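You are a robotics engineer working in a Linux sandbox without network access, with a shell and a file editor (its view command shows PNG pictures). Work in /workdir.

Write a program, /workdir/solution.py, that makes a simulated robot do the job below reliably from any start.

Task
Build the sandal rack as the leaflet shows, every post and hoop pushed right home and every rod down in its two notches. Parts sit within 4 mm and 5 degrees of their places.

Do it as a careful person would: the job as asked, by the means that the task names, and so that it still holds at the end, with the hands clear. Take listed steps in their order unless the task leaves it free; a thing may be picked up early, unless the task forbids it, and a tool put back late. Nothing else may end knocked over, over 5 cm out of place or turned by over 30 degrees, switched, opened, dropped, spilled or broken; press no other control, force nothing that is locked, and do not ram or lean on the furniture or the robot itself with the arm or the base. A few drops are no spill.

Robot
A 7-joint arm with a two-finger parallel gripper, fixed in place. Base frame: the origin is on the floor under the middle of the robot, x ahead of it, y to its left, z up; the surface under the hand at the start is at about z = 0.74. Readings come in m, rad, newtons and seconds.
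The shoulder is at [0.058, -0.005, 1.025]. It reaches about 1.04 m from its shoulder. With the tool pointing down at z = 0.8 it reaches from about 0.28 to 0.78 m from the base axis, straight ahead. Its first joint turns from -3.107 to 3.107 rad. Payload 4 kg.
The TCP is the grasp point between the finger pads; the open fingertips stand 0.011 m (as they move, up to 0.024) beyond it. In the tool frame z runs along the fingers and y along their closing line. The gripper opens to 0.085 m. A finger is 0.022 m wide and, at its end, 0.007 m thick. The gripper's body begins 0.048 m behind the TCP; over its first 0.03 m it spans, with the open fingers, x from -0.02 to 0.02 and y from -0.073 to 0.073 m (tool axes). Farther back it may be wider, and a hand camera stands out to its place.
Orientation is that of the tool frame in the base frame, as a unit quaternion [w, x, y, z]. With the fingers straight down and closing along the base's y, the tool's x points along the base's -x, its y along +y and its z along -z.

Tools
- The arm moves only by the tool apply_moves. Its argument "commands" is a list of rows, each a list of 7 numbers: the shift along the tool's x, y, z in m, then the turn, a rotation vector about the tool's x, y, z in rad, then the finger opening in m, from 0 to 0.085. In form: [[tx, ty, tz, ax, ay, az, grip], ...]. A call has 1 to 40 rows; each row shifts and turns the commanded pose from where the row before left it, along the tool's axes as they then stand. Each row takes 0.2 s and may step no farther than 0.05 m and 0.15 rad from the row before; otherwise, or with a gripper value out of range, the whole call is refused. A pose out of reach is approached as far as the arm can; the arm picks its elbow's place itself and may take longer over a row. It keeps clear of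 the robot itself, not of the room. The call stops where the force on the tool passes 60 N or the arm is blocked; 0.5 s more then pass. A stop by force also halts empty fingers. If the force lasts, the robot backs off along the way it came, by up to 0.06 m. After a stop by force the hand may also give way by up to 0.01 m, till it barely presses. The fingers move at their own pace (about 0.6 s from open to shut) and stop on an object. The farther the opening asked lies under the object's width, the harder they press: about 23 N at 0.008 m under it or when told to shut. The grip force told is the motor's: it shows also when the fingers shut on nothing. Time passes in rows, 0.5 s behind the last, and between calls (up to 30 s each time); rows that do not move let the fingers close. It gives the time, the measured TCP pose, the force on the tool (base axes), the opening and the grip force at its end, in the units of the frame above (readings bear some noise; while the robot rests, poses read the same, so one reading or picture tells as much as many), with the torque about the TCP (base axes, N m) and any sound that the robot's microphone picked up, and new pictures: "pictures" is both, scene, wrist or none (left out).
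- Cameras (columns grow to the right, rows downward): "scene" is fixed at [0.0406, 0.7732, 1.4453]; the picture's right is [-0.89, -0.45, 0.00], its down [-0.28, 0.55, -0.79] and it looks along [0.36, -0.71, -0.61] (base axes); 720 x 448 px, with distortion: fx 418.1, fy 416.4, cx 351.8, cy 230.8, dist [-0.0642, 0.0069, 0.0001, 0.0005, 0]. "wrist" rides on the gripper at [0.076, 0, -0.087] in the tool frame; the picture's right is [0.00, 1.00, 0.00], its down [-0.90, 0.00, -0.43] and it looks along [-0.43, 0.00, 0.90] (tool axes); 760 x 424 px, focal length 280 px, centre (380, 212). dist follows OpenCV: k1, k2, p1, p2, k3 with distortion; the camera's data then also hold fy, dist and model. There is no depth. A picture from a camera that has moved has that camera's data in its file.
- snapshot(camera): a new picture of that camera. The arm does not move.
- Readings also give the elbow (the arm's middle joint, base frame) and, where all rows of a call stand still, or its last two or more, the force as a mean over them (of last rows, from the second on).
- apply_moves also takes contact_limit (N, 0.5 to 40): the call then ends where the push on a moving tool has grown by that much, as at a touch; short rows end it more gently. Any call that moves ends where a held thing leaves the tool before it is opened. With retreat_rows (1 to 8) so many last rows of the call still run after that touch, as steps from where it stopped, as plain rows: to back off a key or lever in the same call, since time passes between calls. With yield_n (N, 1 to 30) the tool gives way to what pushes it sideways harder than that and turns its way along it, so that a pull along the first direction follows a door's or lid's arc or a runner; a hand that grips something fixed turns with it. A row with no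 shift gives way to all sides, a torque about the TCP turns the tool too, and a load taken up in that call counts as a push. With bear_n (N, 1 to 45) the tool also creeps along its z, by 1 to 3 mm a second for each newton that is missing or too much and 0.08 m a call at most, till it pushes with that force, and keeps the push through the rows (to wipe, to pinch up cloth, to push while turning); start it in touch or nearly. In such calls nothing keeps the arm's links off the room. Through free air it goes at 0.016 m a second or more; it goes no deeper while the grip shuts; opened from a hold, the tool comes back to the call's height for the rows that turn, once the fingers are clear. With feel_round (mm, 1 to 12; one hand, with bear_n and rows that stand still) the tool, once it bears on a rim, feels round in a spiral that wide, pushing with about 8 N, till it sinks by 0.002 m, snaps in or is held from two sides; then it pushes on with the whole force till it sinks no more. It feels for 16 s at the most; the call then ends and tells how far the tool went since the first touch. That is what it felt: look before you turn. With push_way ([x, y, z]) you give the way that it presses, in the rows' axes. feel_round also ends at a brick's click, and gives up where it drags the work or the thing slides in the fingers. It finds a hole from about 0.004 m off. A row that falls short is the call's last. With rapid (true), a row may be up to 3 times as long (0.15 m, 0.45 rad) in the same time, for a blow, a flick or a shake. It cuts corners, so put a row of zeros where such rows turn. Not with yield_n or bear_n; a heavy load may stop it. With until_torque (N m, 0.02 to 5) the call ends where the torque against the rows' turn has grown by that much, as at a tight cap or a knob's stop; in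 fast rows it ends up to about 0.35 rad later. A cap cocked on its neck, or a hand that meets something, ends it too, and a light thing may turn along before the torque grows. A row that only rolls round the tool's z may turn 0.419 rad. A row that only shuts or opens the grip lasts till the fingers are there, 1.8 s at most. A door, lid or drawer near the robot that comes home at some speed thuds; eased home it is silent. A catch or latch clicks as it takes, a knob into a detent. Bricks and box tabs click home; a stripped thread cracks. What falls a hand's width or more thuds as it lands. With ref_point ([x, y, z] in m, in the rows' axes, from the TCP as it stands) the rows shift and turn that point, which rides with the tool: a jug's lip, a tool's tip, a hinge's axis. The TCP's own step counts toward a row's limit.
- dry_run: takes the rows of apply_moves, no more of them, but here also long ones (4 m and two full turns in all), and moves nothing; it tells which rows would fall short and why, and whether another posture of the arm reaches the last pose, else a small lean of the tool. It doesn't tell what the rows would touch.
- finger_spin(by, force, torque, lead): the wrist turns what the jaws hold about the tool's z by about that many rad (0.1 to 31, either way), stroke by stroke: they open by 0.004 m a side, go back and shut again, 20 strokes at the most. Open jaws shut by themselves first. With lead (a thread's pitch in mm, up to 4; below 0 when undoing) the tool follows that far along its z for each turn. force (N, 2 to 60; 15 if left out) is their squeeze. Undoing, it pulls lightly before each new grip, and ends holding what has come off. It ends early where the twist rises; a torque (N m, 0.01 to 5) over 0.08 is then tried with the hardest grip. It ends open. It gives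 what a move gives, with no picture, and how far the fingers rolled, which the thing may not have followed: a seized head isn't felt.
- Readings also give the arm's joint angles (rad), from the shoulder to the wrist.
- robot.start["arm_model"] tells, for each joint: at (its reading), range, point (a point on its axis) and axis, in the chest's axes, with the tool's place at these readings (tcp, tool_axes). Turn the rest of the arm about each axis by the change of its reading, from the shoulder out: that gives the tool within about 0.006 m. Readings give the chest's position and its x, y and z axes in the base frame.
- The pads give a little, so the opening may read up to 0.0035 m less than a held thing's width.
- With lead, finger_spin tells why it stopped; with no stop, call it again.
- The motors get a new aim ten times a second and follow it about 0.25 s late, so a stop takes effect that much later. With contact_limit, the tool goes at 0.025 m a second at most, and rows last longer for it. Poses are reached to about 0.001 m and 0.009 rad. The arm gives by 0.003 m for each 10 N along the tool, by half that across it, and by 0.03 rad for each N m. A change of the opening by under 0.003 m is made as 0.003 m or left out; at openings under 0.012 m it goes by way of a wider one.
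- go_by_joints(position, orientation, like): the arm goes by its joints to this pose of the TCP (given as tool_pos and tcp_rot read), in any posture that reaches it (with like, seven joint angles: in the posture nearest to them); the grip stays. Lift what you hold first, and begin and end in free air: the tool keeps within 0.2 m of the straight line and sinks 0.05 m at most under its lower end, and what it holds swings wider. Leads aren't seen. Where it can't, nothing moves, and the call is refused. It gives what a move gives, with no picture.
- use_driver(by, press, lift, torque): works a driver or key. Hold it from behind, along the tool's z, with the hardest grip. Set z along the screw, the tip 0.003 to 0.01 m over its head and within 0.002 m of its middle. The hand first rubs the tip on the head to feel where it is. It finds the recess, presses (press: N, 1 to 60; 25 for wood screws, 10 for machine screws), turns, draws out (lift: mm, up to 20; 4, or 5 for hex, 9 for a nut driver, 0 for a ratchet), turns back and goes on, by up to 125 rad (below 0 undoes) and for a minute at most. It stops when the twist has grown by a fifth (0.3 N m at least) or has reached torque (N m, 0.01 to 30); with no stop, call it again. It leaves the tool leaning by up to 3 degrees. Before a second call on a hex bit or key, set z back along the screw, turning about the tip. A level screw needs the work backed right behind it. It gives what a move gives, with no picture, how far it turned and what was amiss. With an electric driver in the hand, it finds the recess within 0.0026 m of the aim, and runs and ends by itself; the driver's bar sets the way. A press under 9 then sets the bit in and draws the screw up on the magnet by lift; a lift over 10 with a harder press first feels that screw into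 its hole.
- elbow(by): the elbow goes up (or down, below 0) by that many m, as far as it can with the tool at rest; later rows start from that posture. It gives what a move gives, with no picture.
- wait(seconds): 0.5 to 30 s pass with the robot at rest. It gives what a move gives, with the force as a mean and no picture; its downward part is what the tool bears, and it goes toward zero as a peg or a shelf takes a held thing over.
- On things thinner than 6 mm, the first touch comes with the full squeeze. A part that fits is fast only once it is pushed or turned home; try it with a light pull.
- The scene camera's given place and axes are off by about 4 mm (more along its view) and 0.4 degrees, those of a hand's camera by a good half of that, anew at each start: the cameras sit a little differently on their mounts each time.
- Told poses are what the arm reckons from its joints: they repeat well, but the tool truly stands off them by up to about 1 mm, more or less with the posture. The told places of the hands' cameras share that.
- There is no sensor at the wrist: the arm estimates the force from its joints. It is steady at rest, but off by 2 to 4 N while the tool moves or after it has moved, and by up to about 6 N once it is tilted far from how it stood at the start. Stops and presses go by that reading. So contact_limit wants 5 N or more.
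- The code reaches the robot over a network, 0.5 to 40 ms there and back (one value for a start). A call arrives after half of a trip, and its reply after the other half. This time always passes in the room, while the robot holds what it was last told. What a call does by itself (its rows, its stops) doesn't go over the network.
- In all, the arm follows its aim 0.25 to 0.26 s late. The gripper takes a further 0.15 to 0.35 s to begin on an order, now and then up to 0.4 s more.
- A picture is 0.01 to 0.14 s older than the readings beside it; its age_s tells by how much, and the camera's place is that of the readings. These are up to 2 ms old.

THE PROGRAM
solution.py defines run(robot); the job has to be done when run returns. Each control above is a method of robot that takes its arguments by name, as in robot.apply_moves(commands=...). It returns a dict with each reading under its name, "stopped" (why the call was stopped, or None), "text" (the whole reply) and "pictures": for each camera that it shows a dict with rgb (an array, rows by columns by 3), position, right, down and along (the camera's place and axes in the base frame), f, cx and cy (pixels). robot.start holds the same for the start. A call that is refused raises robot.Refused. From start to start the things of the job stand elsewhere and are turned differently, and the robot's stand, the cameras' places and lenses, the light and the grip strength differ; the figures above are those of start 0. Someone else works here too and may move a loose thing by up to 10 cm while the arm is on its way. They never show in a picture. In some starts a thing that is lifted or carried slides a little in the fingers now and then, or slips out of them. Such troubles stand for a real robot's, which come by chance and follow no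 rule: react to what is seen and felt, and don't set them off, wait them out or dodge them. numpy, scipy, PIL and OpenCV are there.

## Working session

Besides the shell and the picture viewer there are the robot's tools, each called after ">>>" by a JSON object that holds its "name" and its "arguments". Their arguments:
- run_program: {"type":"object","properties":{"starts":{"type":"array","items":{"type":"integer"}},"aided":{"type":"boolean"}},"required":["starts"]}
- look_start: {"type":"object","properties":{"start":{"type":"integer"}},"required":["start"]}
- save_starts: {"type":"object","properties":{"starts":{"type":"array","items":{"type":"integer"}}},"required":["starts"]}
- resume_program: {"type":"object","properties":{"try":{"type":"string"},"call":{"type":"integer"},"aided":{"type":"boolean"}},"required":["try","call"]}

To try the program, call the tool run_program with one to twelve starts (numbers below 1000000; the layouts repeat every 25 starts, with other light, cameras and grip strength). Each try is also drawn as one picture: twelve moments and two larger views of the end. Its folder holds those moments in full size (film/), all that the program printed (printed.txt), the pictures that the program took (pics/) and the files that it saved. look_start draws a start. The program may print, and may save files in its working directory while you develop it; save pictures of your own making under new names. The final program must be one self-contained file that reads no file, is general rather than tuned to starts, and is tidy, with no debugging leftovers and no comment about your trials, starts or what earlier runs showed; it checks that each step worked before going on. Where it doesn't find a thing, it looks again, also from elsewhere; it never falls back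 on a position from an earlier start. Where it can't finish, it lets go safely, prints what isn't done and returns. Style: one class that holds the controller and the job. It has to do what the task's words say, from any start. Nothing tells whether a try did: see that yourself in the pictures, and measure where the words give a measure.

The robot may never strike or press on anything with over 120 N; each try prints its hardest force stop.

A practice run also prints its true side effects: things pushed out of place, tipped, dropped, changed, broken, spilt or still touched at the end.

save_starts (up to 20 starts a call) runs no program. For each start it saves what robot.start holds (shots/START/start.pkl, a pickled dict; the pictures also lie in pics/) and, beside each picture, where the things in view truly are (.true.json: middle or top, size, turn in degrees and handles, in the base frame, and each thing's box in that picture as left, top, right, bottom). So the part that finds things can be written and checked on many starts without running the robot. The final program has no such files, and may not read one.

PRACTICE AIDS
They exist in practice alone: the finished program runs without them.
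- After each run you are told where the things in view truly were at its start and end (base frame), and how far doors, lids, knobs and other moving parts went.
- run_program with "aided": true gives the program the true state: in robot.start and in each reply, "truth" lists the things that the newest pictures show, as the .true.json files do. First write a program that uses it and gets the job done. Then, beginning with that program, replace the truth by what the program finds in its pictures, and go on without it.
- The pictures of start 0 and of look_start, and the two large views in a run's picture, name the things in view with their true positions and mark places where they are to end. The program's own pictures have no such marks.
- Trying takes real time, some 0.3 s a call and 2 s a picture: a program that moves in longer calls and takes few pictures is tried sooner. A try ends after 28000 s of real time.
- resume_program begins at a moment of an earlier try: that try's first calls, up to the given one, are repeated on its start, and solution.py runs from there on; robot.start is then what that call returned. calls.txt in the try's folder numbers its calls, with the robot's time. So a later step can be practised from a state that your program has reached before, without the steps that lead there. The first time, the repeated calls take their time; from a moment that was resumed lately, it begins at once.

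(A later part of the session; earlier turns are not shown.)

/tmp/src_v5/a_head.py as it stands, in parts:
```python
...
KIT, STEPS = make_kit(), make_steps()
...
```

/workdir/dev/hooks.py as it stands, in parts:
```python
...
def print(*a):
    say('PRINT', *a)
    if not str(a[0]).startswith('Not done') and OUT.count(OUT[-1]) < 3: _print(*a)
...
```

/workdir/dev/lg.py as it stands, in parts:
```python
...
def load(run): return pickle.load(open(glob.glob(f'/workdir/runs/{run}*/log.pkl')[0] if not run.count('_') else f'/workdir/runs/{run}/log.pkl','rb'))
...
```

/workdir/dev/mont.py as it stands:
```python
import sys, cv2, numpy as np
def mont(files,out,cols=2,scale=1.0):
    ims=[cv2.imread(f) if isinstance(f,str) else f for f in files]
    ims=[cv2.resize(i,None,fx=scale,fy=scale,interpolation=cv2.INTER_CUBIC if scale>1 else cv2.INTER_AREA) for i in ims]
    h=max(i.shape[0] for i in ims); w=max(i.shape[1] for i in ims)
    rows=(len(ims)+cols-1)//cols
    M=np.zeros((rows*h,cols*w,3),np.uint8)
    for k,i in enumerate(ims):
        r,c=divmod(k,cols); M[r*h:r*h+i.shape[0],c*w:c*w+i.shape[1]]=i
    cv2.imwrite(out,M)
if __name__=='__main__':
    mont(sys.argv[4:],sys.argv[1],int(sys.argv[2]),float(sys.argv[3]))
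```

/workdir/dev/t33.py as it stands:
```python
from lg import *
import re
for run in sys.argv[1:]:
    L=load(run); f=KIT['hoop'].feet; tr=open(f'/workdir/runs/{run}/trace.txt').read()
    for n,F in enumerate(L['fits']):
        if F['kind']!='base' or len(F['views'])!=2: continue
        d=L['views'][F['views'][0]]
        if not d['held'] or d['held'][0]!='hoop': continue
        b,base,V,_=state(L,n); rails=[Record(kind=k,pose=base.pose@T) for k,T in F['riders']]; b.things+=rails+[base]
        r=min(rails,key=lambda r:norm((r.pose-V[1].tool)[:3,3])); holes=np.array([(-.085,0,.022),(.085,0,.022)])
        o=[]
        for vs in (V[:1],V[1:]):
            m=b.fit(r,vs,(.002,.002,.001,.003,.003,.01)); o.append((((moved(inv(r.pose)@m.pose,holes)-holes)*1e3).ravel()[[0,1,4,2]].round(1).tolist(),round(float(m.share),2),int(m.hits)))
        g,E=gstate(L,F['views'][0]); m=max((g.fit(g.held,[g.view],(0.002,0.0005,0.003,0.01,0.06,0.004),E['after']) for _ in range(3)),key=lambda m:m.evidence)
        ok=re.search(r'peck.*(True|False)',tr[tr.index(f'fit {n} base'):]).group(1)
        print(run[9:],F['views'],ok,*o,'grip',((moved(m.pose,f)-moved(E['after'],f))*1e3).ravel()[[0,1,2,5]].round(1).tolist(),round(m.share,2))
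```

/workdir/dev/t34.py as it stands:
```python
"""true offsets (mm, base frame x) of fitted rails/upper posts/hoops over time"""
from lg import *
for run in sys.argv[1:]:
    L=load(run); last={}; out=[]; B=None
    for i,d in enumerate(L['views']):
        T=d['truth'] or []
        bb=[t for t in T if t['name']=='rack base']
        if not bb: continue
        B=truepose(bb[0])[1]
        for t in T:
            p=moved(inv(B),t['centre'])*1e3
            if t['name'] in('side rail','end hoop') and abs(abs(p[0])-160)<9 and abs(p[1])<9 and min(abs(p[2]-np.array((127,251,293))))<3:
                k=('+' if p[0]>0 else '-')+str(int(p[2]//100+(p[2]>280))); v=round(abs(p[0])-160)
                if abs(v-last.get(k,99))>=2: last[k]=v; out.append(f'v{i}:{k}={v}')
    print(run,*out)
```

```bash
cd /workdir; for r in runs/01[4-9]* runs/02*; do echo -n "$r: "; grep "PRINT filled" $r/trace.txt | tr ' ' '\n' | grep -E "^(ho|filled)|\[" | tr '\n' ' '; grep -o "filled [0-9]*" $r/trace.txt; done; cd dev; python3 t33.py 022_start13 022_start20 022_start22 022_start24 022_start5 019_start0 019_start1 019_start11 019_start15 019_start19 019_start4; python3 t34.py 022_start13 022_start20 022_start22 022_start24 022_start5
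```

```text
runs/014_start0: filled filled 14
runs/014_start1: filled po0.1/0.9[3] po0.1/1.0[1] filled 14
runs/014_start13: filled po0.4/-0.1[1] po1.0/0.4[1] filled 14
runs/014_start16: filled filled 12
runs/014_start2: filled filled 17
runs/014_start5: filled filled 13
runs/014_start8: filled ra1.0/-0.2[5] filled 14
runs/014_start9: filled filled 14
runs/015_start2: runs/016_start2: runs/017_start2: runs/018_start11: filled po1.0/1.9[20] po0.4/-0.3[1] filled 12
runs/018_start12: filled po0.2/1.1[1] filled 16
runs/018_start15: filled filled 17
runs/018_start4: filled filled 17
runs/018_start6: filled po0.2/-0.7[1] ho0.8/-0.4 ho1.8/1.3 filled 20
runs/018_start7: filled filled 17
runs/019_start0: filled po0.2/0.0[1] po0.4/-0.7[30] ho0.5/0.4 ho0.6/0.8 filled 20
runs/019_start1: filled ra0.6/0.5[2] ho1.3/2.9 ho0.9/0.2 ho1.4/3.3 ho0.4/1.6 filled 20
runs/019_start11: filled ra0.8/-0.5[1] ra0.3/-0.2[1] ho0.5/-0.8 ho1.4/2.3 ho0.9/1.1 filled 20
runs/019_start12: filled po0.3/0.4[1] filled 12
runs/019_start15: filled ho0.2/-0.3 ho1.0/1.2 filled 20
runs/019_start19: filled ra0.2/-0.1[1] ho1.5/-1.2 ho0.4/0.5 filled 20
runs/019_start4: filled ho0.3/-0.5 ho1.6/0.7 filled 20
runs/019_start7: filled ho0.8/-0.3[41] filled 19
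runs/020_start13: filled filled 0
runs/020_start2: filled filled 0
runs/020_start20: filled filled 0
runs/020_start7: filled filled 0
runs/021_start13: filled filled 0
runs/021_start2: filled filled 0
runs/021_start22: filled filled 0
runs/022_start13: filled ho1.2/-0.4 filled 19
runs/022_start2: filled filled 12
runs/022_start20: filled ro2.3/0.4[1] ho1.5/-0.7 ho1.1/1.3 filled 20
runs/022_start22: filled ho1.4/2.0 ho1.8/2.0[3] filled 20
runs/022_start24: filled ro1.1/2.9[1] ra0.5/0.1[4] ro0.7/0.2[1] ho6.4/-0.3 ho0.9/-0.7[3] ho2.5/0.7[10] filled 20
runs/022_start5: filled ho0.9/1.9[14] ho0.2/0.4 filled 20
runs/022_start8: filled filled 12
runs/022_start9: filled po0.1/-0.1[1] filled 12
13 [205, 206] True ([-0.1, 0.7, -0.3, -0.7], 0.64, 180) ([-0.2, 1.9, -1.0, -0.3], 0.44, 80) grip [0.0, -0.4, -1.2, -1.3] 0.87
13 [229, 230] False ([-0.1, -0.4, -1.2, -0.2], 0.72, 96) ([-0.0, 0.8, -0.0, -0.3], 0.74, 150) grip [0.5, -0.5, -0.8, 0.4] 0.65
20 [219, 220] True ([-0.2, 2.2, 1.2, -0.9], 0.61, 165) ([-0.0, 2.4, -0.4, -0.7], 0.47, 85) grip [0.9, -1.7, -0.1, -1.2] 0.84
20 [281, 282] True ([-0.0, -0.2, -0.0, -1.0], 0.63, 151) ([-1.2, 0.9, 0.4, -0.0], 0.52, 62) grip [-0.3, -0.1, -0.7, 0.5] 0.91
22 [187, 188] True ([0.0, 0.3, 0.2, -0.7], 0.66, 149) ([0.0, 0.0, 0.0, 0.0], 0.0, 0) grip [0.5, -0.9, 1.5, -1.1] 0.91
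22 [232, 233] False ([0.0, 0.1, 0.1, -0.2], 0.65, 131) ([0.0, -0.0, 0.0, 0.0], 0.0, 0) grip [0.3, -0.3, 4.6, 1.1] 0.85
24 [316, 317] True ([0.1, 3.3, 0.3, -0.5], 0.68, 161) ([-0.1, 0.3, -0.1, 0.1], 0.77, 143) grip [-0.1, -0.6, 1.3, -0.5] 0.87
24 [333, 334] False ([-0.0, 3.6, 4.3, -0.2], 0.62, 147) ([-0.0, 0.0, 0.0, 0.0], 0.0, 0) grip [0.2, 0.2, -1.3, 0.4] 0.8
24 [369, 370] False ([-0.0, -1.0, -4.8, -0.6], 0.61, 125) ([0.1, -0.1, 0.3, 0.0], 0.39, 35) grip [-0.0, -0.3, 0.3, -0.2] 0.86
5 [262, 263] False ([0.0, 2.2, 2.1, 0.1], 0.66, 150) ([0.0, 0.0, 0.0, 0.0], 0.0, 0) grip [0.2, 0.5, 0.2, -0.1] 0.91
5 [324, 325] True ([-0.1, -0.8, -0.0, -0.4], 0.66, 151) ([0.0, -0.0, 0.0, 0.0], 0.0, 0) grip [0.9, 0.1, 1.1, 0.5] 0.89
5 [368, 369] True ([-0.1, -1.2, -0.3, -0.2], 0.65, 130) ([0.0, -1.3, -0.6, -0.0], 0.39, 35) grip [0.3, -0.2, 2.6, -0.3] 0.86
0 [358, 359] True ([-0.1, 1.6, -0.6, -0.2], 0.57, 102) ([-0.2, 0.2, -0.4, -0.6], 0.62, 119) grip [0.2, -0.0, 0.0, 0.3] 0.75
0 [368, 369] True ([-0.2, 0.3, 0.1, 0.1], 0.74, 131) ([-0.1, 0.2, -0.2, -0.4], 0.73, 140) grip [-0.3, -0.4, -0.9, 3.3] 0.8
1 [201, 202] True ([-0.0, 0.0, -0.0, 0.0], 0.0, 0) ([-0.0, 0.0, -0.0, 0.0], 0.0, 0) grip [0.4, 0.0, -0.2, -0.9] 0.83
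1 [223, 224] True ([0.0, -0.0, 0.0, 0.0], 0.0, 0) ([0.0, -0.0, 0.0, 0.0], 0.0, 0) grip [-0.2, -0.1, -0.8, 0.3] 0.8
1 [233, 234] True ([0.0, -0.0, 0.0, 0.0], 0.0, 0) ([0.0, -0.0, 0.0, 0.0], 0.0, 0) grip [0.1, 0.1, -0.8, 0.8] 0.89
11 [234, 235] True ([-0.0, 0.0, -0.0, 0.0], 0.0, 0) ([-0.0, 0.0, -0.0, 0.0], 0.0, 0) grip [-0.9, 0.0, -2.2, 1.0] 0.83
11 [245, 246] True ([0.0, 0.0, 0.0, 0.0], 0.0, 0) ([0.0, 0.0, 0.0, 0.0], 0.0, 0) grip [0.3, -0.2, 0.2, 0.9] 0.9
15 [164, 165] True ([-0.2, -0.2, -1.0, -0.2], 0.69, 124) ([-0.2, 1.2, -0.7, -0.3], 0.49, 89) grip [0.3, -0.8, -0.0, 1.3] 0.81
15 [174, 175] True ([-0.0, 0.2, 0.3, -0.2], 0.79, 147) ([-0.1, 0.7, -0.0, -0.5], 0.64, 114) grip [0.5, -0.0, -0.5, 1.6] 0.77
19 [190, 191] True ([-0.0, -0.0, 0.0, 0.0], 0.0, 0) ([-0.0, -0.0, 0.0, 0.0], 0.0, 0) grip [0.6, 0.4, 0.3, -1.5] 0.87
19 [200, 201] True ([0.0, -0.0, -0.0, 0.0], 0.0, 0) ([0.0, -0.0, -0.0, 0.0], 0.0, 0) grip [0.4, -0.3, -0.2, -0.8] 0.87
4 [163, 164] True ([-0.1, 0.1, -0.2, 0.0], 0.74, 135) ([-0.0, -0.2, 0.1, -0.1], 0.68, 105) grip [0.6, 0.1, -0.4, -0.2] 0.81
4 [173, 174] True ([0.4, -0.5, 0.3, -0.2], 0.55, 87) ([-0.2, 1.2, 2.4, -0.2], 0.46, 80) grip [0.4, -1.2, 0.3, -0.8] 0.71
022_start13 v47:+1=0 v57:-1=1 v158:+2=0 v177:-2=0 v207:+2=-2 v247:+2=0
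022_start20 v47:+1=0 v57:-1=1 v132:+2=2 v134:+2=0 v158:-2=0
022_start22 v47:+1=1 v57:-1=0 v133:+2=1 v143:-2=0
022_start24 v63:-1=0 v73:+1=1 v129:+1=-1 v209:-2=1 v260:+2=1 v277:-2=-5 v277:+2=-3 v338:-2=-3 v401:-2=-1
022_start5 v48:-1=-2 v58:+1=2 v59:-1=0 v60:+1=-1 v149:-2=-2 v151:-2=0 v223:+2=1 v232:+2=-2 v239:-2=-4 v265:-2=-2 v265:+2=-4 v273:+2=-1 v285:+2=1 v287:+2=-1 v291:+2=2 v294:+2=-3 v297:+2=3 v300:-2=0 v300:+2=-1grep: runs/015_start2/trace.txt: No such file or directory
grep: runs/015_start2/trace.txt: No such file or directory
grep: runs/016_start2/trace.txt: No such file or directory
grep: runs/016_start2/trace.txt: No such file or directory
grep: runs/017_start2/trace.txt: No such file or directory
grep: runs/017_start2/trace.txt: No such file or directory
```

```bash
cd /workdir/dev; python3 lg.py 019_start1 v201 v202 022_start22 v232 v233 022_start13 v229 v230 c=2
```

```text
(no output)
```

View /workdir/pics/a.png

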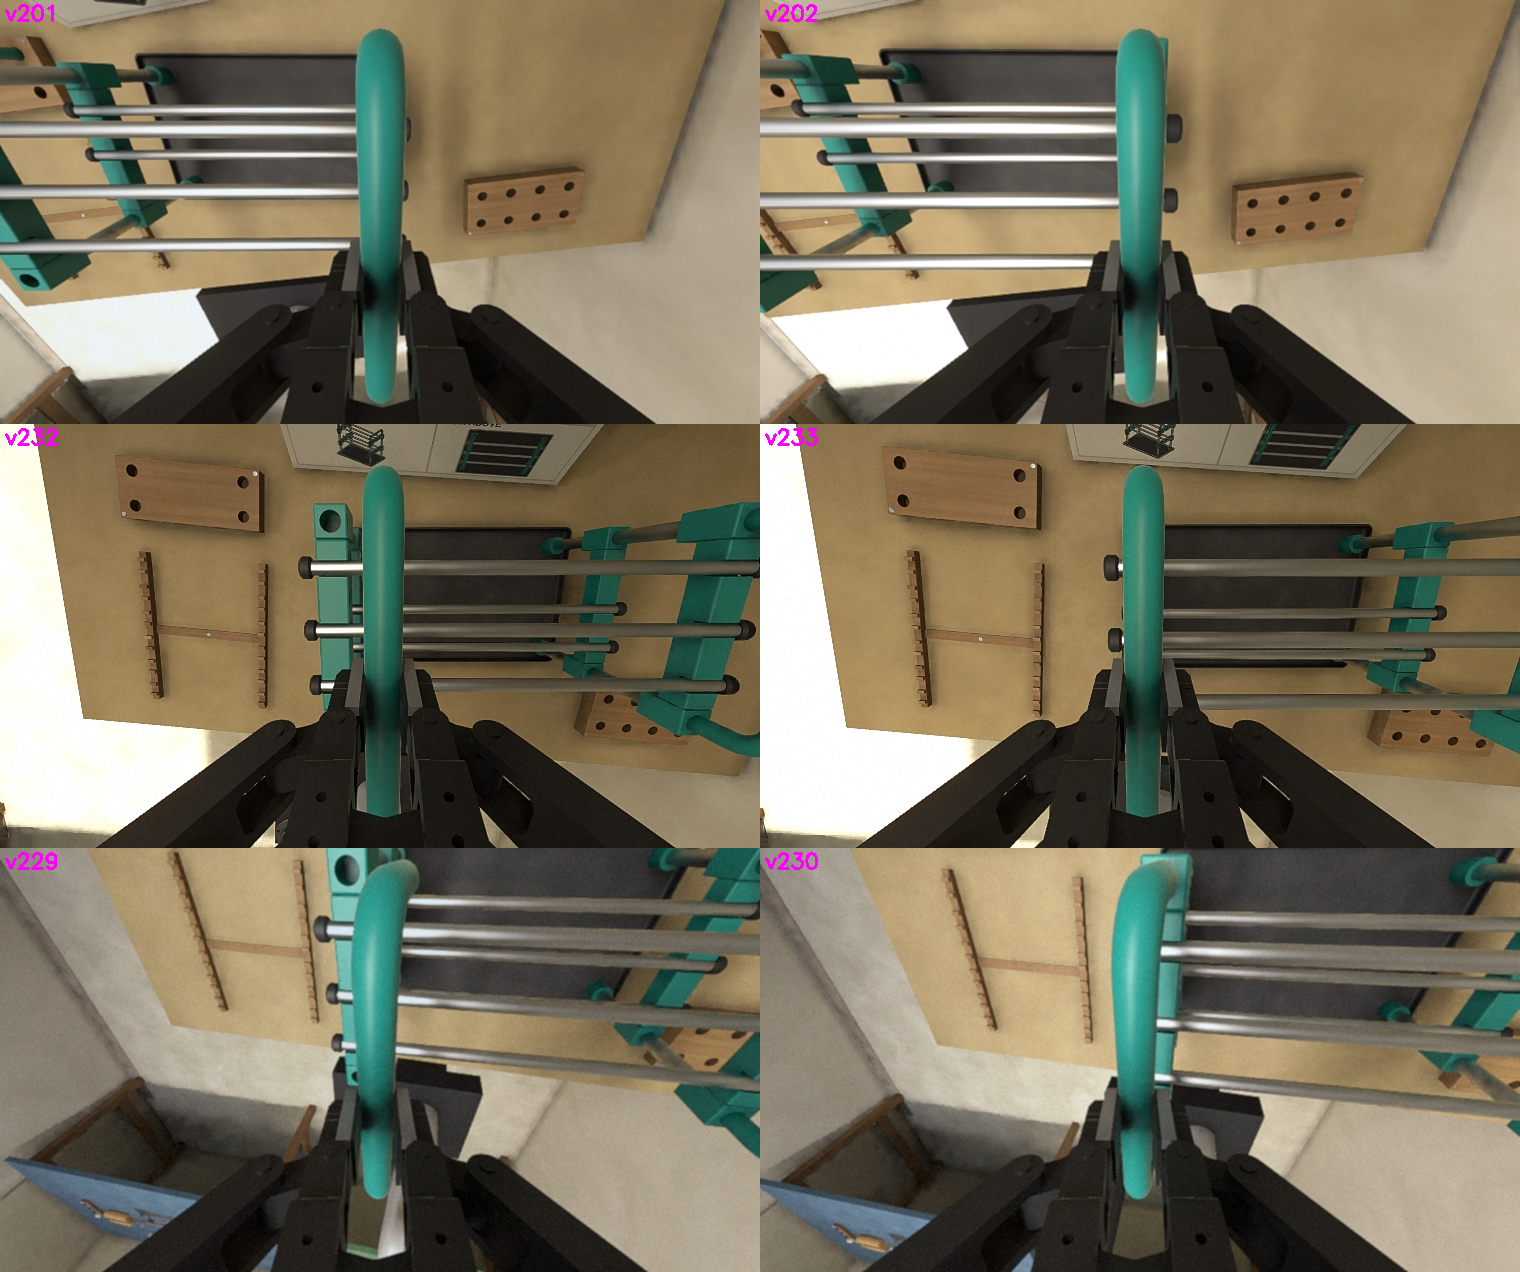

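```bash
cd /workdir; grep -n "STOP\|DROP\|Setback" runs/022_start5/trace.txt | cut -c1-260; echo; awk '/cost 25.4/{p=1} p' runs/022_start5/trace.txt | grep -v "^    fit" | head -24 | cut -c1-260
```

```text
181:  DROP 6 10 23 [437.  244.8 954.9]
182:PRINT Setback: a rod slipped out of the fingers.
363:  DROP 12 24 27 [ 552.8   90.6 1134.9]
364:PRINT Setback: a post slipped out of the fingers.
440:  DROP 14 29 32 [ 470.5 -318.3 1100. ]
441:PRINT Setback: a rail slipped out of the fingers.
468:    STOP 331 stopped in row 6: the force on the tool passed its limit at 62 N (the readings are from after the stop); the commanded pose is now the measured one [-1.5  1.3 -0.   1.7 -1.3  1.6  1.4] [0.394, -0.3309, 0.8224] [1.4, 0.4, -2.7] 0.0545
469:PRINT Setback: the arm fell short (stopped in row 6: the force on the tool passed its limit at 62 N (the readings are from after the stop); the commanded pose is now the measured one).
488:PRINT Setback: a rail is not where it was.
755:PRINT Setback: a hoop would not go in.
805:  DROP 19 10 22 [ 554.7  298.6 1188.3]
806:PRINT Setback: a hoop slipped out of the fingers.

    plan [ 529.5 -278.9  754. ] g 2 RELAY 0.026000000000000002 cost 25.4 tilt 0 [0.  0.9 0.8]
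    probe 318 10 left [-0.8 -1.1 -0.3] z 837.4 F [1.7, -0.6, 1.2]  gap 0.0539
    probe 319 8 left [ 0.7  1.  -0.2] z 767.6 F [2.1, -2.6, -0.2]  gap 0.0539
    probe 321 30 left [-0.3 -0.4 -0.5] z 807.1 F [0.9, 0.7, -0.1]  gap 0.0261
    probe 323 10 left [-1.5 -0.2 -0.9] z 822.6 F [2.1, -0.9, -3.3]  gap 0.0261
    probe 325 6 left [-0.7  0.3 28.2] z 811.9 F [1.6, -0.4, -1.5] stop gap 0.0261
    settle 2 [[-0.6, 0.3, 27.2], [-0.7, 0.3, 29.3]]
    probe 327 5 left [ 0.3  0.2 44.9] z 811.8 F [0.7, -1.0, -2.7] stop gap 0.0261
    probe 330 8 left [21.3 11.1  1.7] z 814.8 F [-2.4, 1.8, -3.5] stop gap 0.0545
    STOP 331 stopped in row 6: the force on the tool passed its limit at 62 N (the readings are from after the stop); the commanded pose is now the measured one [-1.5  1.3 -0.   1.7 -1.3  1.6  1.4] [0.394, -0.3309, 0.8224] [1.4, 0.4, -2.7] 0.0545
PRINT Setback: the arm fell short (stopped in row 6: the force on the tool passed its limit at 62 N (the readings are from after the stop); the commanded pose is now the measured one).
    SOUND 333 ['heard: thud']
  unfold [-1.471, 1.33, -0.007, 1.676, -1.285, 1.63, 1.396] [-0.766, 0.115, 0.03, 1.164, -0.009, 1.862, 0.009]
  find rail 1 [[386, -250, 760, 0.54, 165.0]] views 173
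SLOT 14 rail call 346 view 185 t 1159.3
    plan [ 385.8 -250.4  760.3] g 12.8  0.037 cost 19.3 tilt 42 [-0.2  1.7 -0.2]
    probe 348 10 left [ 0.2 -0.3 -0.4] z 846.6 F [3.0, -2.4, -0.3]  gap 0.0429
PRINT Setback: a rail is not where it was.
  unfold [-0.597, 1.091, -0.058, 0.951, 0.202, 1.817, 0.208] [-0.716, 0.093, -0.037, 1.328, 0.007, 1.719, 0.0]
  find rail 1 [[384, -250, 763, 0.86, 1211.0]] views 186
SLOT 14 rail call 363 view 198 t 1254.0
    plan [ 384.2 -250.   762.6] g 6.8 RELAY 0.026000000000000002 cost 37.0 tilt 12 [0.4 0.3 2.2]
    probe 365 10 left [-0.9  0.1  0.5] z 864.8 F [2.4, 0.4, 0.1]  gap 0.0461
    probe 366 8 left [-1.3 -0.9 -0.8] z 794.1 F [2.1, -1.1, 0.7]  gap 0.0461
```

```bash
cd /workdir; for s in 2 9; do echo == $s; n=$(grep -n "DROP" runs/022_start$s/trace.txt | tail -1 | cut -d: -f1); tail -n +$n runs/022_start$s/trace.txt | grep -v "^    fit\|probe\|settle\|TRUE\|unfold\|Not done" | cut -c1-200 | head -30; done
```

```text
== 2
  DROP 10 10 14 [ 429.7 -298.2 1135.8]
PRINT Setback: a post slipped out of the fingers.
  find post 2 [[364, -317, 749, 0.67, 145.0], [717, -247, 957, 0.63, 38.0]] views 109
SLOT 10 post call 226 view 122 t 706.9
    plan [ 717.3 -246.6  956.7] g 2  0.016 cost 4.4 tilt 39 [0.7 1.1 0.1]
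PRINT Setback: a post is not where it was.
  find post 1 [] views 123
SLOT 10 post call 243 view 135 t 794.8
    plan [ 382.  -393.8  806.2] g 0  0.016 cost 0.0 tilt 0 [ 0.   0.9 -0.1]
  peck [0. 0. 0.] [-0.3] True
  inspect [ 0.9 -0.4]
SLOT 11 post call 261 view 142 t 869.8
    plan [ 363.3 -317.8  748.7] g 3 RELAY 0.016 cost 11.9 tilt 42 [1.1 0.8 0.4]
  laid [ 544.6 -364.8  800.9] [1.0, 0.01, -0.0] [([0.545, -0.365, 0.8], 0)]
SLOT 11 post call 280 view 151 t 946.9
    plan [ 544.6 -364.8  800.9] g 0  0.016 cost 0.1 tilt 0 [0.  1.1 0.7]
  peck [0. 0. 0.] [0.2] True
  inspect [0.4 0.3]
SLOT 12 post call 296 view 158 t 994.8
PRINT Setback: no post lies where it can be taken.
  find post 1 [] views 158
SLOT 12 post call 308 view 170 t 1041.5
PRINT Setback: no post lies where it can be taken.
  find post 1 [] views 170
SLOT 12 post call 322 view 182 t 1121.5
PRINT Setback: no post lies where it can be taken.
  find post 1 [] views 182
SLOT 12 post call 336 view 194 t 1200.4
PRINT Setback: no post lies where it can be taken.
  find post 1 [] views 194
== 9
  DROP 11 5 31 [ 273.6 -572.6 1102.5]
PRINT Setback: a post slipped out of the fingers.
  find post 1 [[717, -344, 988, 0.62, 45.0]] views 173
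SLOT 11 post call 327 view 185 t 1114.7
    plan [ 335.7 -595.2  805.4] g 0  0.016 cost 0.4 tilt 1 [-0.   1.3  0.1]
  peck [0. 0. 0.] [-0.5] True
  inspect [0.6 0.1]
SLOT 12 post call 344 view 192 t 1200.0
    plan [ 716.6 -343.6  987.5] g 2  0.016 cost 3.8 tilt 31 [0.2 0.9 0.3]
PRINT Setback: a post is not where it was.
  find post 1 [] views 193
SLOT 12 post call 358 view 205 t 1253.0
PRINT Setback: no post lies where it can be taken.
  find post 1 [] views 205
SLOT 12 post call 372 view 217 t 1330.3
PRINT Setback: no post lies where it can be taken.
  find post 1 [] views 217
SLOT 12 post call 386 view 229 t 1407.0
PRINT Setback: no post lies where it can be taken.
  find post 1 [] views 229
SLOT 12 post call 400 view 241 t 1477.9
PRINT Setback: no post lies where it can be taken.
  find post 1 [] views 241
SLOT 12 post call 414 view 253 t 1550.0
PRINT Setback: no post lies where it can be taken.
  find post 1 [] views 253
SLOT 12 post call 428 view 265 t 1627.2
PRINT Setback: no post lies where it can be taken.
PRINT filled 12 calls 428 views 265 real 1661 cpu 438 po0.2/-0.2 po0.2/-0.1 po0.2/-0.1 po0.1/-0.1[1] ra0.2/-0.1 ra0.2/-0.4 ro0.5/-1.0 ro1.0/0.2 ro1.3/-1.0 po0.6/-0.7 po0.8/-0.4 po0.6/0.1
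```

```bash
cd /workdir/dev; cat off.py | head -60; python3 - <<'E'
from lg import *
for run,a,b in (('022_start2',158,182),('022_start9',205,229)):
    L=load(run)
    for i in range(a,b):
        d=L['views'][i]
        print(run,i,(d['told'][:3,3]*1e3).round(),[(t['centre'],t['yaw'],t['tilt'],t.get('box')) for t in d['truth'] or [] if t['name'].endswith('post') and t['centre'][0]<0.33])
E
```

```text
import sys,pickle,time,json
sys.path.insert(0,'/workdir/dev')
from mont import mont
import glob
exec(''.join(open(f).read() for f in sorted(glob.glob('/workdir/src/[a-y]_*.py'))))
np.set_printoptions(suppress=True,precision=2,linewidth=170)
CAMT=np.eye(4); CAMT[:3,3]=[0.0757,0,-0.0872]; CAMT[:3,:3]=Rotation.from_matrix(np.array([[0,1,0],[-0.9027,0,-0.4303],[-0.4303,0,0.9027]]).T).as_matrix()
def mkview(w,gap=0.085,held=None):
    T=np.eye(4); T[:3,:3]=Rotation.from_matrix(np.array([w['right'],w['down'],w['along']]).T).as_matrix(); T[:3,3]=w['position']
    im=cv2.GaussianBlur(w['rgb'].astype(np.float32),(0,0),0.7)
    return Record(told=T,tool=T@inv(CAMT),image=im,level=float(np.median(im)),f=w['f'],centre=np.array([w['cx'],w['cy']])-0.5,size=np.array(im.shape[1::-1]),gap=gap,held=held)
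def blank():
    b=RackBuilder.__new__(RackBuilder); b.mount=np.eye(4); b.things=[]; b.held=None; b.random=np.random.default_rng(0); b.table=0.74; b.bench=Record(kind='rod cradle',pose=pose((.36,-.47,.74))); b.missed=[]; b.slots=[]; b.last_seen={}; return b
def draw(b,parts,view,scale=2,held=False,crop=None):
    im=cv2.resize(np.clip(view.image*min(2,120/view.level),0,255).astype(np.uint8)[:,:,::-1],None,fx=scale,fy=scale,interpolation=cv2.INTER_CUBIC); A=[]
    for part,T in parts:
        e=b.edge_profiles(part,view.tool@T if held else T,view,3)
        if not e: continue
        o,w=b.nearest_edges(e.strength); A.append(e.spots)
        for s,oo,ww in zip(e.spots,o,w): cv2.circle(im,tuple(np.round((s+0.5)*scale-0.5).astype(int).tolist()),1,(0,255,255) if ww>0.25 and abs(oo)<1 else (0,0,255),-1)
    if crop and A:
        c=(np.vstack(A).mean(0)*scale).astype(int); x=np.clip(c[0]-crop[0]//2,0,im.shape[1]-crop[0]); y=np.clip(c[1]-crop[1]//2,0,im.shape[0]-crop[1]); im=im[y:y+crop[1],x:x+crop[0]]
    return im
def truepose(t):
    k={'rack base':'base','short post':'post','side rail':'rail','shelf rod':'rod','end hoop':'hoop'}[t['name']]
    c=np.array(t['centre'],float); yaw=np.radians(t['yaw']+(90 if k in('rail','hoop') else 0))
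    if k=='base': c[2]=0.74
    if k=='hoop': c[2]=t['foot_top_z'][1]-0.008
    return k,(pose(c)@UPRIGHT if k=='post' else pose(c,(0,0,yaw)))
022_start2 158 [ 312.  369. 1181.] [([0.287, -0.381, 0.748], -88.0, 90, None)]
022_start2 159 [ 484.  218. 1182.] [([0.287, -0.381, 0.748], -88.0, 90, None)]
022_start2 160 [ 698.  250. 1181.] [([0.287, -0.381, 0.748], -88.0, 90, None)]
022_start2 161 [ 556.  -14. 1182.] [([0.287, -0.381, 0.748], -88.0, 90, None)]
022_start2 162 [ 471. -239. 1181.] [([0.287, -0.381, 0.748], -88.0, 90, None)]
022_start2 163 [ 687. -325. 1181.] [([0.287, -0.381, 0.748], -88.0, 90, None)]
022_start2 164 [ 565. -548. 1181.] [([0.287, -0.381, 0.748], -88.0, 90, None)]
022_start2 165 [ 320. -481. 1181.] [([0.287, -0.381, 0.748], -88.0, 90, None)]
022_start2 166 [ 599. -137. 1207.] [([0.287, -0.381, 0.748], -88.0, 90, None)]
022_start2 167 [ 708. -188. 1176.] [([0.287, -0.381, 0.748], -88.0, 90, None)]
022_start2 168 [ 672. -285. 1176.] [([0.287, -0.381, 0.748], -88.0, 90, None)]
022_start2 169 [ 557. -252. 1206.] [([0.287, -0.381, 0.748], -88.0, 90, None)]
022_start2 170 [ 288. -486. 1179.] [([0.287, -0.381, 0.748], -88.0, 90, None)]
022_start2 171 [ 528. -568. 1181.] [([0.287, -0.381, 0.748], -88.0, 90, None)]
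022_start2 172 [ 659. -350. 1180.] [([0.287, -0.381, 0.748], -88.0, 90, None)]
022_start2 173 [ 449. -257. 1180.] [([0.287, -0.381, 0.748], -88.0, 90, None)]
022_start2 174 [ 544.  -39. 1180.] [([0.287, -0.381, 0.748], -88.0, 90, None)]
022_start2 175 [ 700.  213. 1182.] [([0.287, -0.381, 0.748], -88.0, 90, None)]
022_start2 176 [ 484.  189. 1181.] [([0.287, -0.381, 0.748], -88.0, 90, None)]
022_start2 177 [ 324.  347. 1180.] [([0.287, -0.381, 0.748], -88.0, 90, None)]
022_start2 178 [ 603. -136. 1206.] [([0.287, -0.381, 0.748], -88.0, 90, None)]
022_start2 179 [ 708. -190. 1176.] [([0.287, -0.381, 0.748], -88.0, 90, None)]
022_start2 180 [ 672. -286. 1176.] [([0.287, -0.381, 0.748], -88.0, 90, None)]
022_start2 181 [ 558. -251. 1206.] [([0.287, -0.381, 0.748], -88.0, 90, None)]
022_start9 205 [ 259. -487. 1181.] [([0.272, -0.58, 0.83], -91.0, 0, None)]
022_start9 206 [ 491. -581. 1181.] []
022_start9 207 [ 631. -376. 1180.] [([0.272, -0.58, 0.83], -91.0, 0, None)]
022_start9 208 [ 426. -270. 1180.] [([0.272, -0.58, 0.83], -91.0, 0, None)]
022_start9 209 [ 531.  -63. 1180.] [([0.272, -0.58, 0.83], -91.0, 0, None)]
022_start9 210 [ 700.  176. 1180.] []
022_start9 211 [ 485.  163. 1180.] []
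022_start9 212 [ 335.  323. 1180.] []
022_start9 213 [ 580. -200. 1209.] [([0.272, -0.58, 0.83], -91.0, 0, None)]
022_start9 214 [ 682. -264. 1176.] [([0.272, -0.58, 0.83], -91.0, 0, None)]
022_start9 215 [ 634. -356. 1176.] []
022_start9 216 [ 524. -309. 1207.] []
022_start9 217 [ 352. -454. 1182.] [([0.272, -0.58, 0.83], -91.0, 0, None)]
022_start9 218 [ 602. -506. 1180.] []
022_start9 219 [ 706. -270. 1180.] []
022_start9 220 [ 484. -206. 1180.] [([0.272, -0.58, 0.83], -91.0, 0, None)]
022_start9 221 [ 550.   27. 1179.] []
022_start9 222 [ 672.  296. 1180.] []
022_start9 223 [ 460.  247. 1181.] []
022_start9 224 [ 279.  382. 1180.] []
022_start9 225 [ 580. -200. 1210.] [([0.272, -0.58, 0.83], -91.0, 0, None)]
022_start9 226 [ 681. -264. 1176.] [([0.272, -0.58, 0.83], -91.0, 0, None)]
022_start9 227 [ 634. -356. 1176.] [([0.272, -0.58, 0.83], -91.0, 0, None)]
022_start9 228 [ 524. -309. 1207.] []
```

```bash
cd /workdir/dev; python3 lg.py 022_start2 v165 v167 022_start9 v205 v217 c=2
```

```text
(no output)
```

View /workdir/pics/a.png

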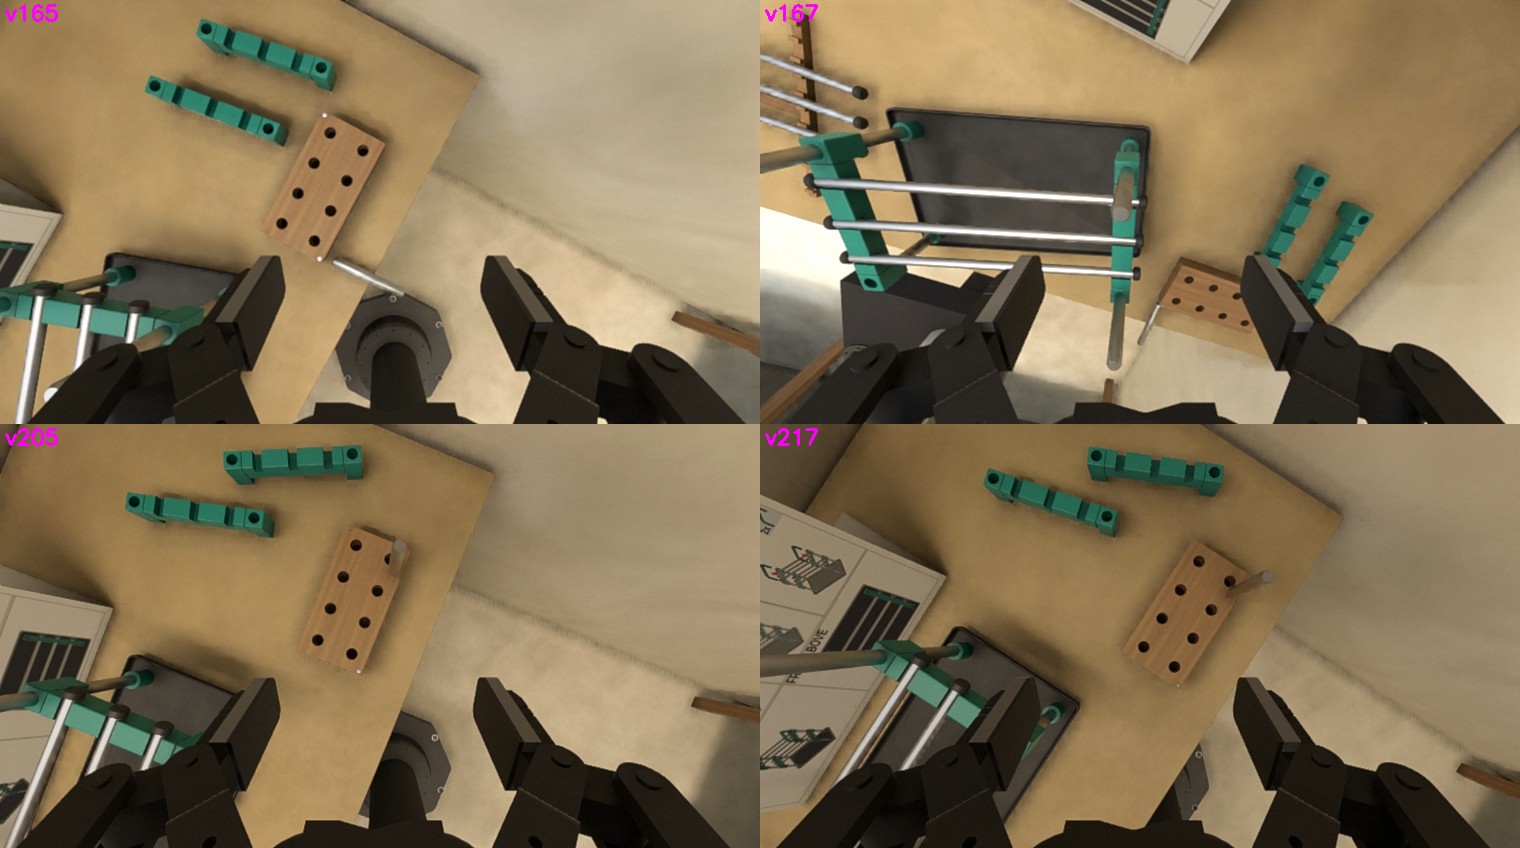

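```bash
cd /workdir; for r in runs/01[1-9]* runs/02*; do [ -f $r/trace.txt ] || continue; awk -v r=$r '/DROP/{d=NR} /^SLOT/{s=$2" "$3} /probe/{p=$0} /slipped/{if(NR-d>3){print r, s; w=1}} w&&/find/{print "    " substr($0,1,120); w=0}' $r/trace.txt; done; grep -c "Setback" runs/01[4-9]*/trace.txt | tr '\n' ' '; cat runs/01[4-9]*/trace.txt runs/022*/trace.txt | grep Setback | sed 's/(.*//' | sort | uniq -c | sort -rn
```

```text
runs/011_start0 8 rod
      find rod 1 [[408, 291, 756, 0.77]] views 90
runs/013_start0 6 rod
      find post 1 [[732, -190, 752, 0.57, 65.0]] views 58
runs/014_start16 3 post
      find post 1 [[710, -100, 751, 0.56, 52.0]] views 38
runs/018_start11 2 post
      find rod 1 [[222, 235, 748, 0.7, 87.0]] views 57
runs/018_start12 4 rail
      find rail 1 [[606, -424, 762, 0.89, 1850.0]] views 45
runs/018_start12 14 rail
      find rail 1 [[711, -620, 762, 0.92, 1057.0]] views 152
runs/018_start6 3 post
      find post 1 [[440, -139, 806, 0.92, 486.0]] views 38
runs/018_start6 4 rail
      find rail 1 [[564, -426, 762, 0.93, 2192.0]] views 61
runs/018_start6 11 post
      find post 1 [[505, -328, 801, 0.86, 547.0]] views 138
runs/019_start0 2 post
      find post 1 [] views 31
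runs/019_start0 6 rod
      find rod 1 [[395, 277, 757, 0.87, 633.0]] views 103
runs/019_start0 16 rod
      find rod 1 [[390, 279, 759, 0.93, 671.0]] views 319
runs/019_start11 8 rod
      find rod 1 [[416, 217, 759, 0.85, 625.0]] views 82
runs/019_start11 16 rod
      find rod 1 [[356, 288, 756, 0.9, 578.0]] views 204
runs/019_start12 2 post
      find post 1 [[508, -37, 754, 0.84, 283.0]] views 31
runs/019_start19 13 rail
      find rail 1 [[360, -662, 763, 0.96, 1840.0]] views 115
runs/019_start19 16 rod
      find rod 1 [[421, 272, 759, 0.93, 719.0]] views 160
runs/022_start20 15 rod
      find rod 1 [[408, 389, 757, 0.91, 655.0]] views 181
runs/022_start20 19 hoop
      find hoop 1 [[558, -406, 748, 0.83, 1481.0]] views 257
runs/022_start24 6 rod
      find rod 1 [[282, 426, 749, 0.95, 637.0]] views 80
runs/022_start24 14 rail
      find rail 1 [[491, -552, 754, 0.86, 1122.0]] views 217
runs/022_start8 12 post
      find post 1 [[476, -533, 750, 0.57, 57.0]] views 297
runs/022_start8 12 post
      find post 1 [[278, -168, 749, 0.86, 246.0]] views 313
runs/022_start9 2 post
      find post 1 [[563, -73, 751, 0.78, 287.0]] views 31
runs/022_start9 2 post
      find post 1 [[416, -133, 754, 0.66, 121.0]] views 46
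runs/014_start0/trace.txt:0 runs/014_start1/trace.txt:0 runs/014_start13/trace.txt:0 runs/014_start16/trace.txt:8 runs/014_start2/trace.txt:7 runs/014_start5/trace.txt:3 runs/014_start8/trace.txt:0 runs/014_start9/trace.txt:0 runs/018_start11/trace.txt:9 runs/018_start12/trace.txt:10 runs/018_start15/trace.txt:8 runs/018_start4/trace.txt:7 runs/018_start6/trace.txt:3 runs/018_start7/trace.txt:8 runs/019_start0/trace.txt:9 runs/019_start1/trace.txt:3 runs/019_start11/trace.txt:4 runs/019_start12/trace.txt:8 runs/019_start15/trace.txt:0 runs/019_start19/trace.txt:2 runs/019_start4/trace.txt:0 runs/019_start7/trace.txt:12      31 PRINT Setback: no post lies where it can be taken.
     22 PRINT Setback: no rod lies where it can be taken.
     21 PRINT Setback: a post slipped out of the fingers.
     14 PRINT Setback: a rod slipped out of the fingers.
     10 PRINT Setback: no rim was felt under a post.
     10 PRINT Setback: it found no way there; nothing moved.
      9 PRINT Setback: a rail slipped out of the fingers.
      8 PRINT Setback: the fingers did not get round a rod.
      7 PRINT Setback: the arm fell short 
      7 PRINT Setback: no hoop lies where it can be taken.
      6 PRINT Setback: a hoop slipped out of the fingers.
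      4 PRINT Setback: a hoop would not go in.
      3 PRINT Setback: the fingers did not get round a hoop.
      3 PRINT Setback: a rail is not where it was.
      3 PRINT Setback: a post is not where it was.
      3 PRINT Setback: a post does not sit right.
      2 PRINT Setback: the fingers did not get round a post.
      2 PRINT Setback: something is in the hand's way.
      2 PRINT Setback: a rod is not where it was.
      2 PRINT Setback: a rod does not sit right.
      2 PRINT Setback: a rail sat askew in the fingers.
      1 PRINT Setback: the post is held in a way in which it can't be fitted.
      1 PRINT Setback: the fingers did not get round a rail.
      1 PRINT Setback: the base is not where it was.
      1 PRINT Setback: a post would not go in.
      1 PRINT Setback: a post sat askew in the fingers.
      1 PRINT Setback: a hoop does not sit right.
```

```bash
cd /workdir/dev; cat > t35.py <<'E'
"""survey checks of fitted parts: share/evidence/shift"""
from lg import *
import collections
R=collections.defaultdict(list)
for run in sys.argv[1:]:
    L=load(run); B=None
    for n,F in enumerate(L['fits']):
        if F['kind']=='base': B=F['result'][0]; continue
        if len(F['views'])!=8 or B is None or F['play']: continue
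        p=(inv(B)@F['start'])[:3,3]
        if not any(norm(p-T[:3,3])<0.0005 for k,_,Ts in STEPS for T in Ts): continue
        R[F['kind']].append((round(float(F['result'][1]),2),round(norm((F['result'][0]-F['start'])[:3,3])*1e3),run[1:3]+'_'+run[9:]))
for k,v in R.items():
    v.sort(); print(k,len(v),np.percentile([a[0] for a in v],(5,25,50,75)),v[:14], 'shift',sorted(v,key=lambda a:-a[1])[:8])
E
python3 t35.py $(cd ../runs; ls -d 019* 022*); cd ..; n=$(grep -n "DROP" runs/022_start8/trace.txt | sed -n 3p | cut -d: -f1); grep -n "DROP\|Setback" runs/022_start8/trace.txt | cut -c1-100 | head -30
```

```text
post 153 [0.34 0.77 0.83 0.86] [(0.0, 0, '19_12'), (0.0, 0, '19_12'), (0.0, 0, '19_12'), (0.0, 0, '19_12'), (0.0, 0, '19_12'), (0.0, 0, '19_12'), (0.0, 0, '22_5'), (0.0, 0, '22_5'), (0.56, 1, '22_8'), (0.62, 1, '22_8'), (0.62, 1, '22_8'), (0.62, 1, '22_8'), (0.63, 1, '19_19'), (0.63, 1, '22_2')] shift [(0.89, 8, '22_8'), (0.81, 7, '22_8'), (0.87, 7, '22_8'), (0.78, 6, '22_8'), (0.81, 6, '22_8'), (0.83, 6, '22_8'), (0.87, 6, '22_8'), (0.89, 6, '22_8')]
rail 23 [0.   0.71 0.8  0.86] [(0.0, 0, '22_5'), (0.0, 0, '22_5'), (0.0, 0, '22_5'), (0.61, 0, '22_5'), (0.62, 1, '22_20'), (0.7, 1, '22_20'), (0.73, 1, '22_20'), (0.74, 0, '22_24'), (0.76, 0, '22_20'), (0.76, 0, '22_9'), (0.79, 0, '22_9'), (0.8, 0, '22_8'), (0.82, 0, '19_0'), (0.82, 0, '22_8')] shift [(0.62, 1, '22_20'), (0.7, 1, '22_20'), (0.73, 1, '22_20'), (0.85, 1, '22_20'), (0.85, 1, '22_24'), (0.89, 1, '22_8'), (0.0, 0, '22_5'), (0.0, 0, '22_5')]
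rod 370 [0.52 0.6  0.64 0.69] [(0.39, 1, '22_20'), (0.39, 7, '22_20'), (0.43, 2, '19_15'), (0.44, 1, '19_4'), (0.44, 3, '22_20'), (0.44, 3, '22_5'), (0.45, 1, '19_15'), (0.45, 1, '22_20'), (0.48, 3, '19_1'), (0.48, 3, '19_7'), (0.49, 2, '19_1'), (0.49, 4, '22_13'), (0.5, 1, '19_11'), (0.5, 1, '22_20')] shift [(0.39, 7, '22_20'), (0.57, 6, '22_24'), (0.58, 6, '22_8'), (0.62, 6, '22_8'), (0.63, 6, '22_8'), (0.63, 6, '22_8'), (0.55, 5, '22_5'), (0.62, 5, '22_20')]
hoop 31 [0.   0.23 0.64 0.69] [(0.0, 0, '19_7'), (0.0, 0, '19_7'), (0.0, 0, '19_7'), (0.0, 0, '19_7'), (0.0, 0, '19_7'), (0.0, 0, '19_7'), (0.0, 0, '22_5'), (0.0, 0, '22_5'), (0.45, 1, '19_11'), (0.55, 1, '22_13'), (0.57, 1, '22_22'), (0.61, 1, '19_4'), (0.61, 1, '19_4'), (0.62, 1, '19_1')] shift [(0.65, 3, '22_24'), (0.68, 2, '22_24'), (0.45, 1, '19_11'), (0.55, 1, '22_13'), (0.57, 1, '22_22'), (0.61, 1, '19_4'), (0.61, 1, '19_4'), (0.62, 1, '19_1')]
129:PRINT Setback: the fingers did not get round a rail.
187:  DROP 5 36 40 [510.2  -5.5 970.6]
188:PRINT Setback: a rail slipped out of the fingers.
241:  DROP 6 34 36 [ 520.  -204.9  956.2]
242:PRINT Setback: a rod slipped out of the fingers.
271:PRINT Setback: the base is not where it was.
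378:PRINT Setback: a rod does not sit right.
418:PRINT Setback: a rod does not sit right.
496:  DROP 10 12 13 [ 381.7 -308.8 1134.2]
498:PRINT Setback: a post slipped out of the fingers.
565:PRINT Setback: a post does not sit right.
610:PRINT Setback: a post sat askew in the fingers.
652:PRINT Setback: a post does not sit right.
742:PRINT Setback: a post slipped out of the fingers.
770:PRINT Setback: a post slipped out of the fingers.
877:PRINT Setback: no rim was felt under a post.
918:PRINT Setback: no rim was felt under a post.
960:PRINT Setback: no rim was felt under a post.
1003:PRINT Setback: no rim was felt under a post.
1046:PRINT Setback: no rim was felt under a post.
1088:PRINT Setback: no rim was felt under a post.
1131:PRINT Setback: no rim was felt under a post.
```

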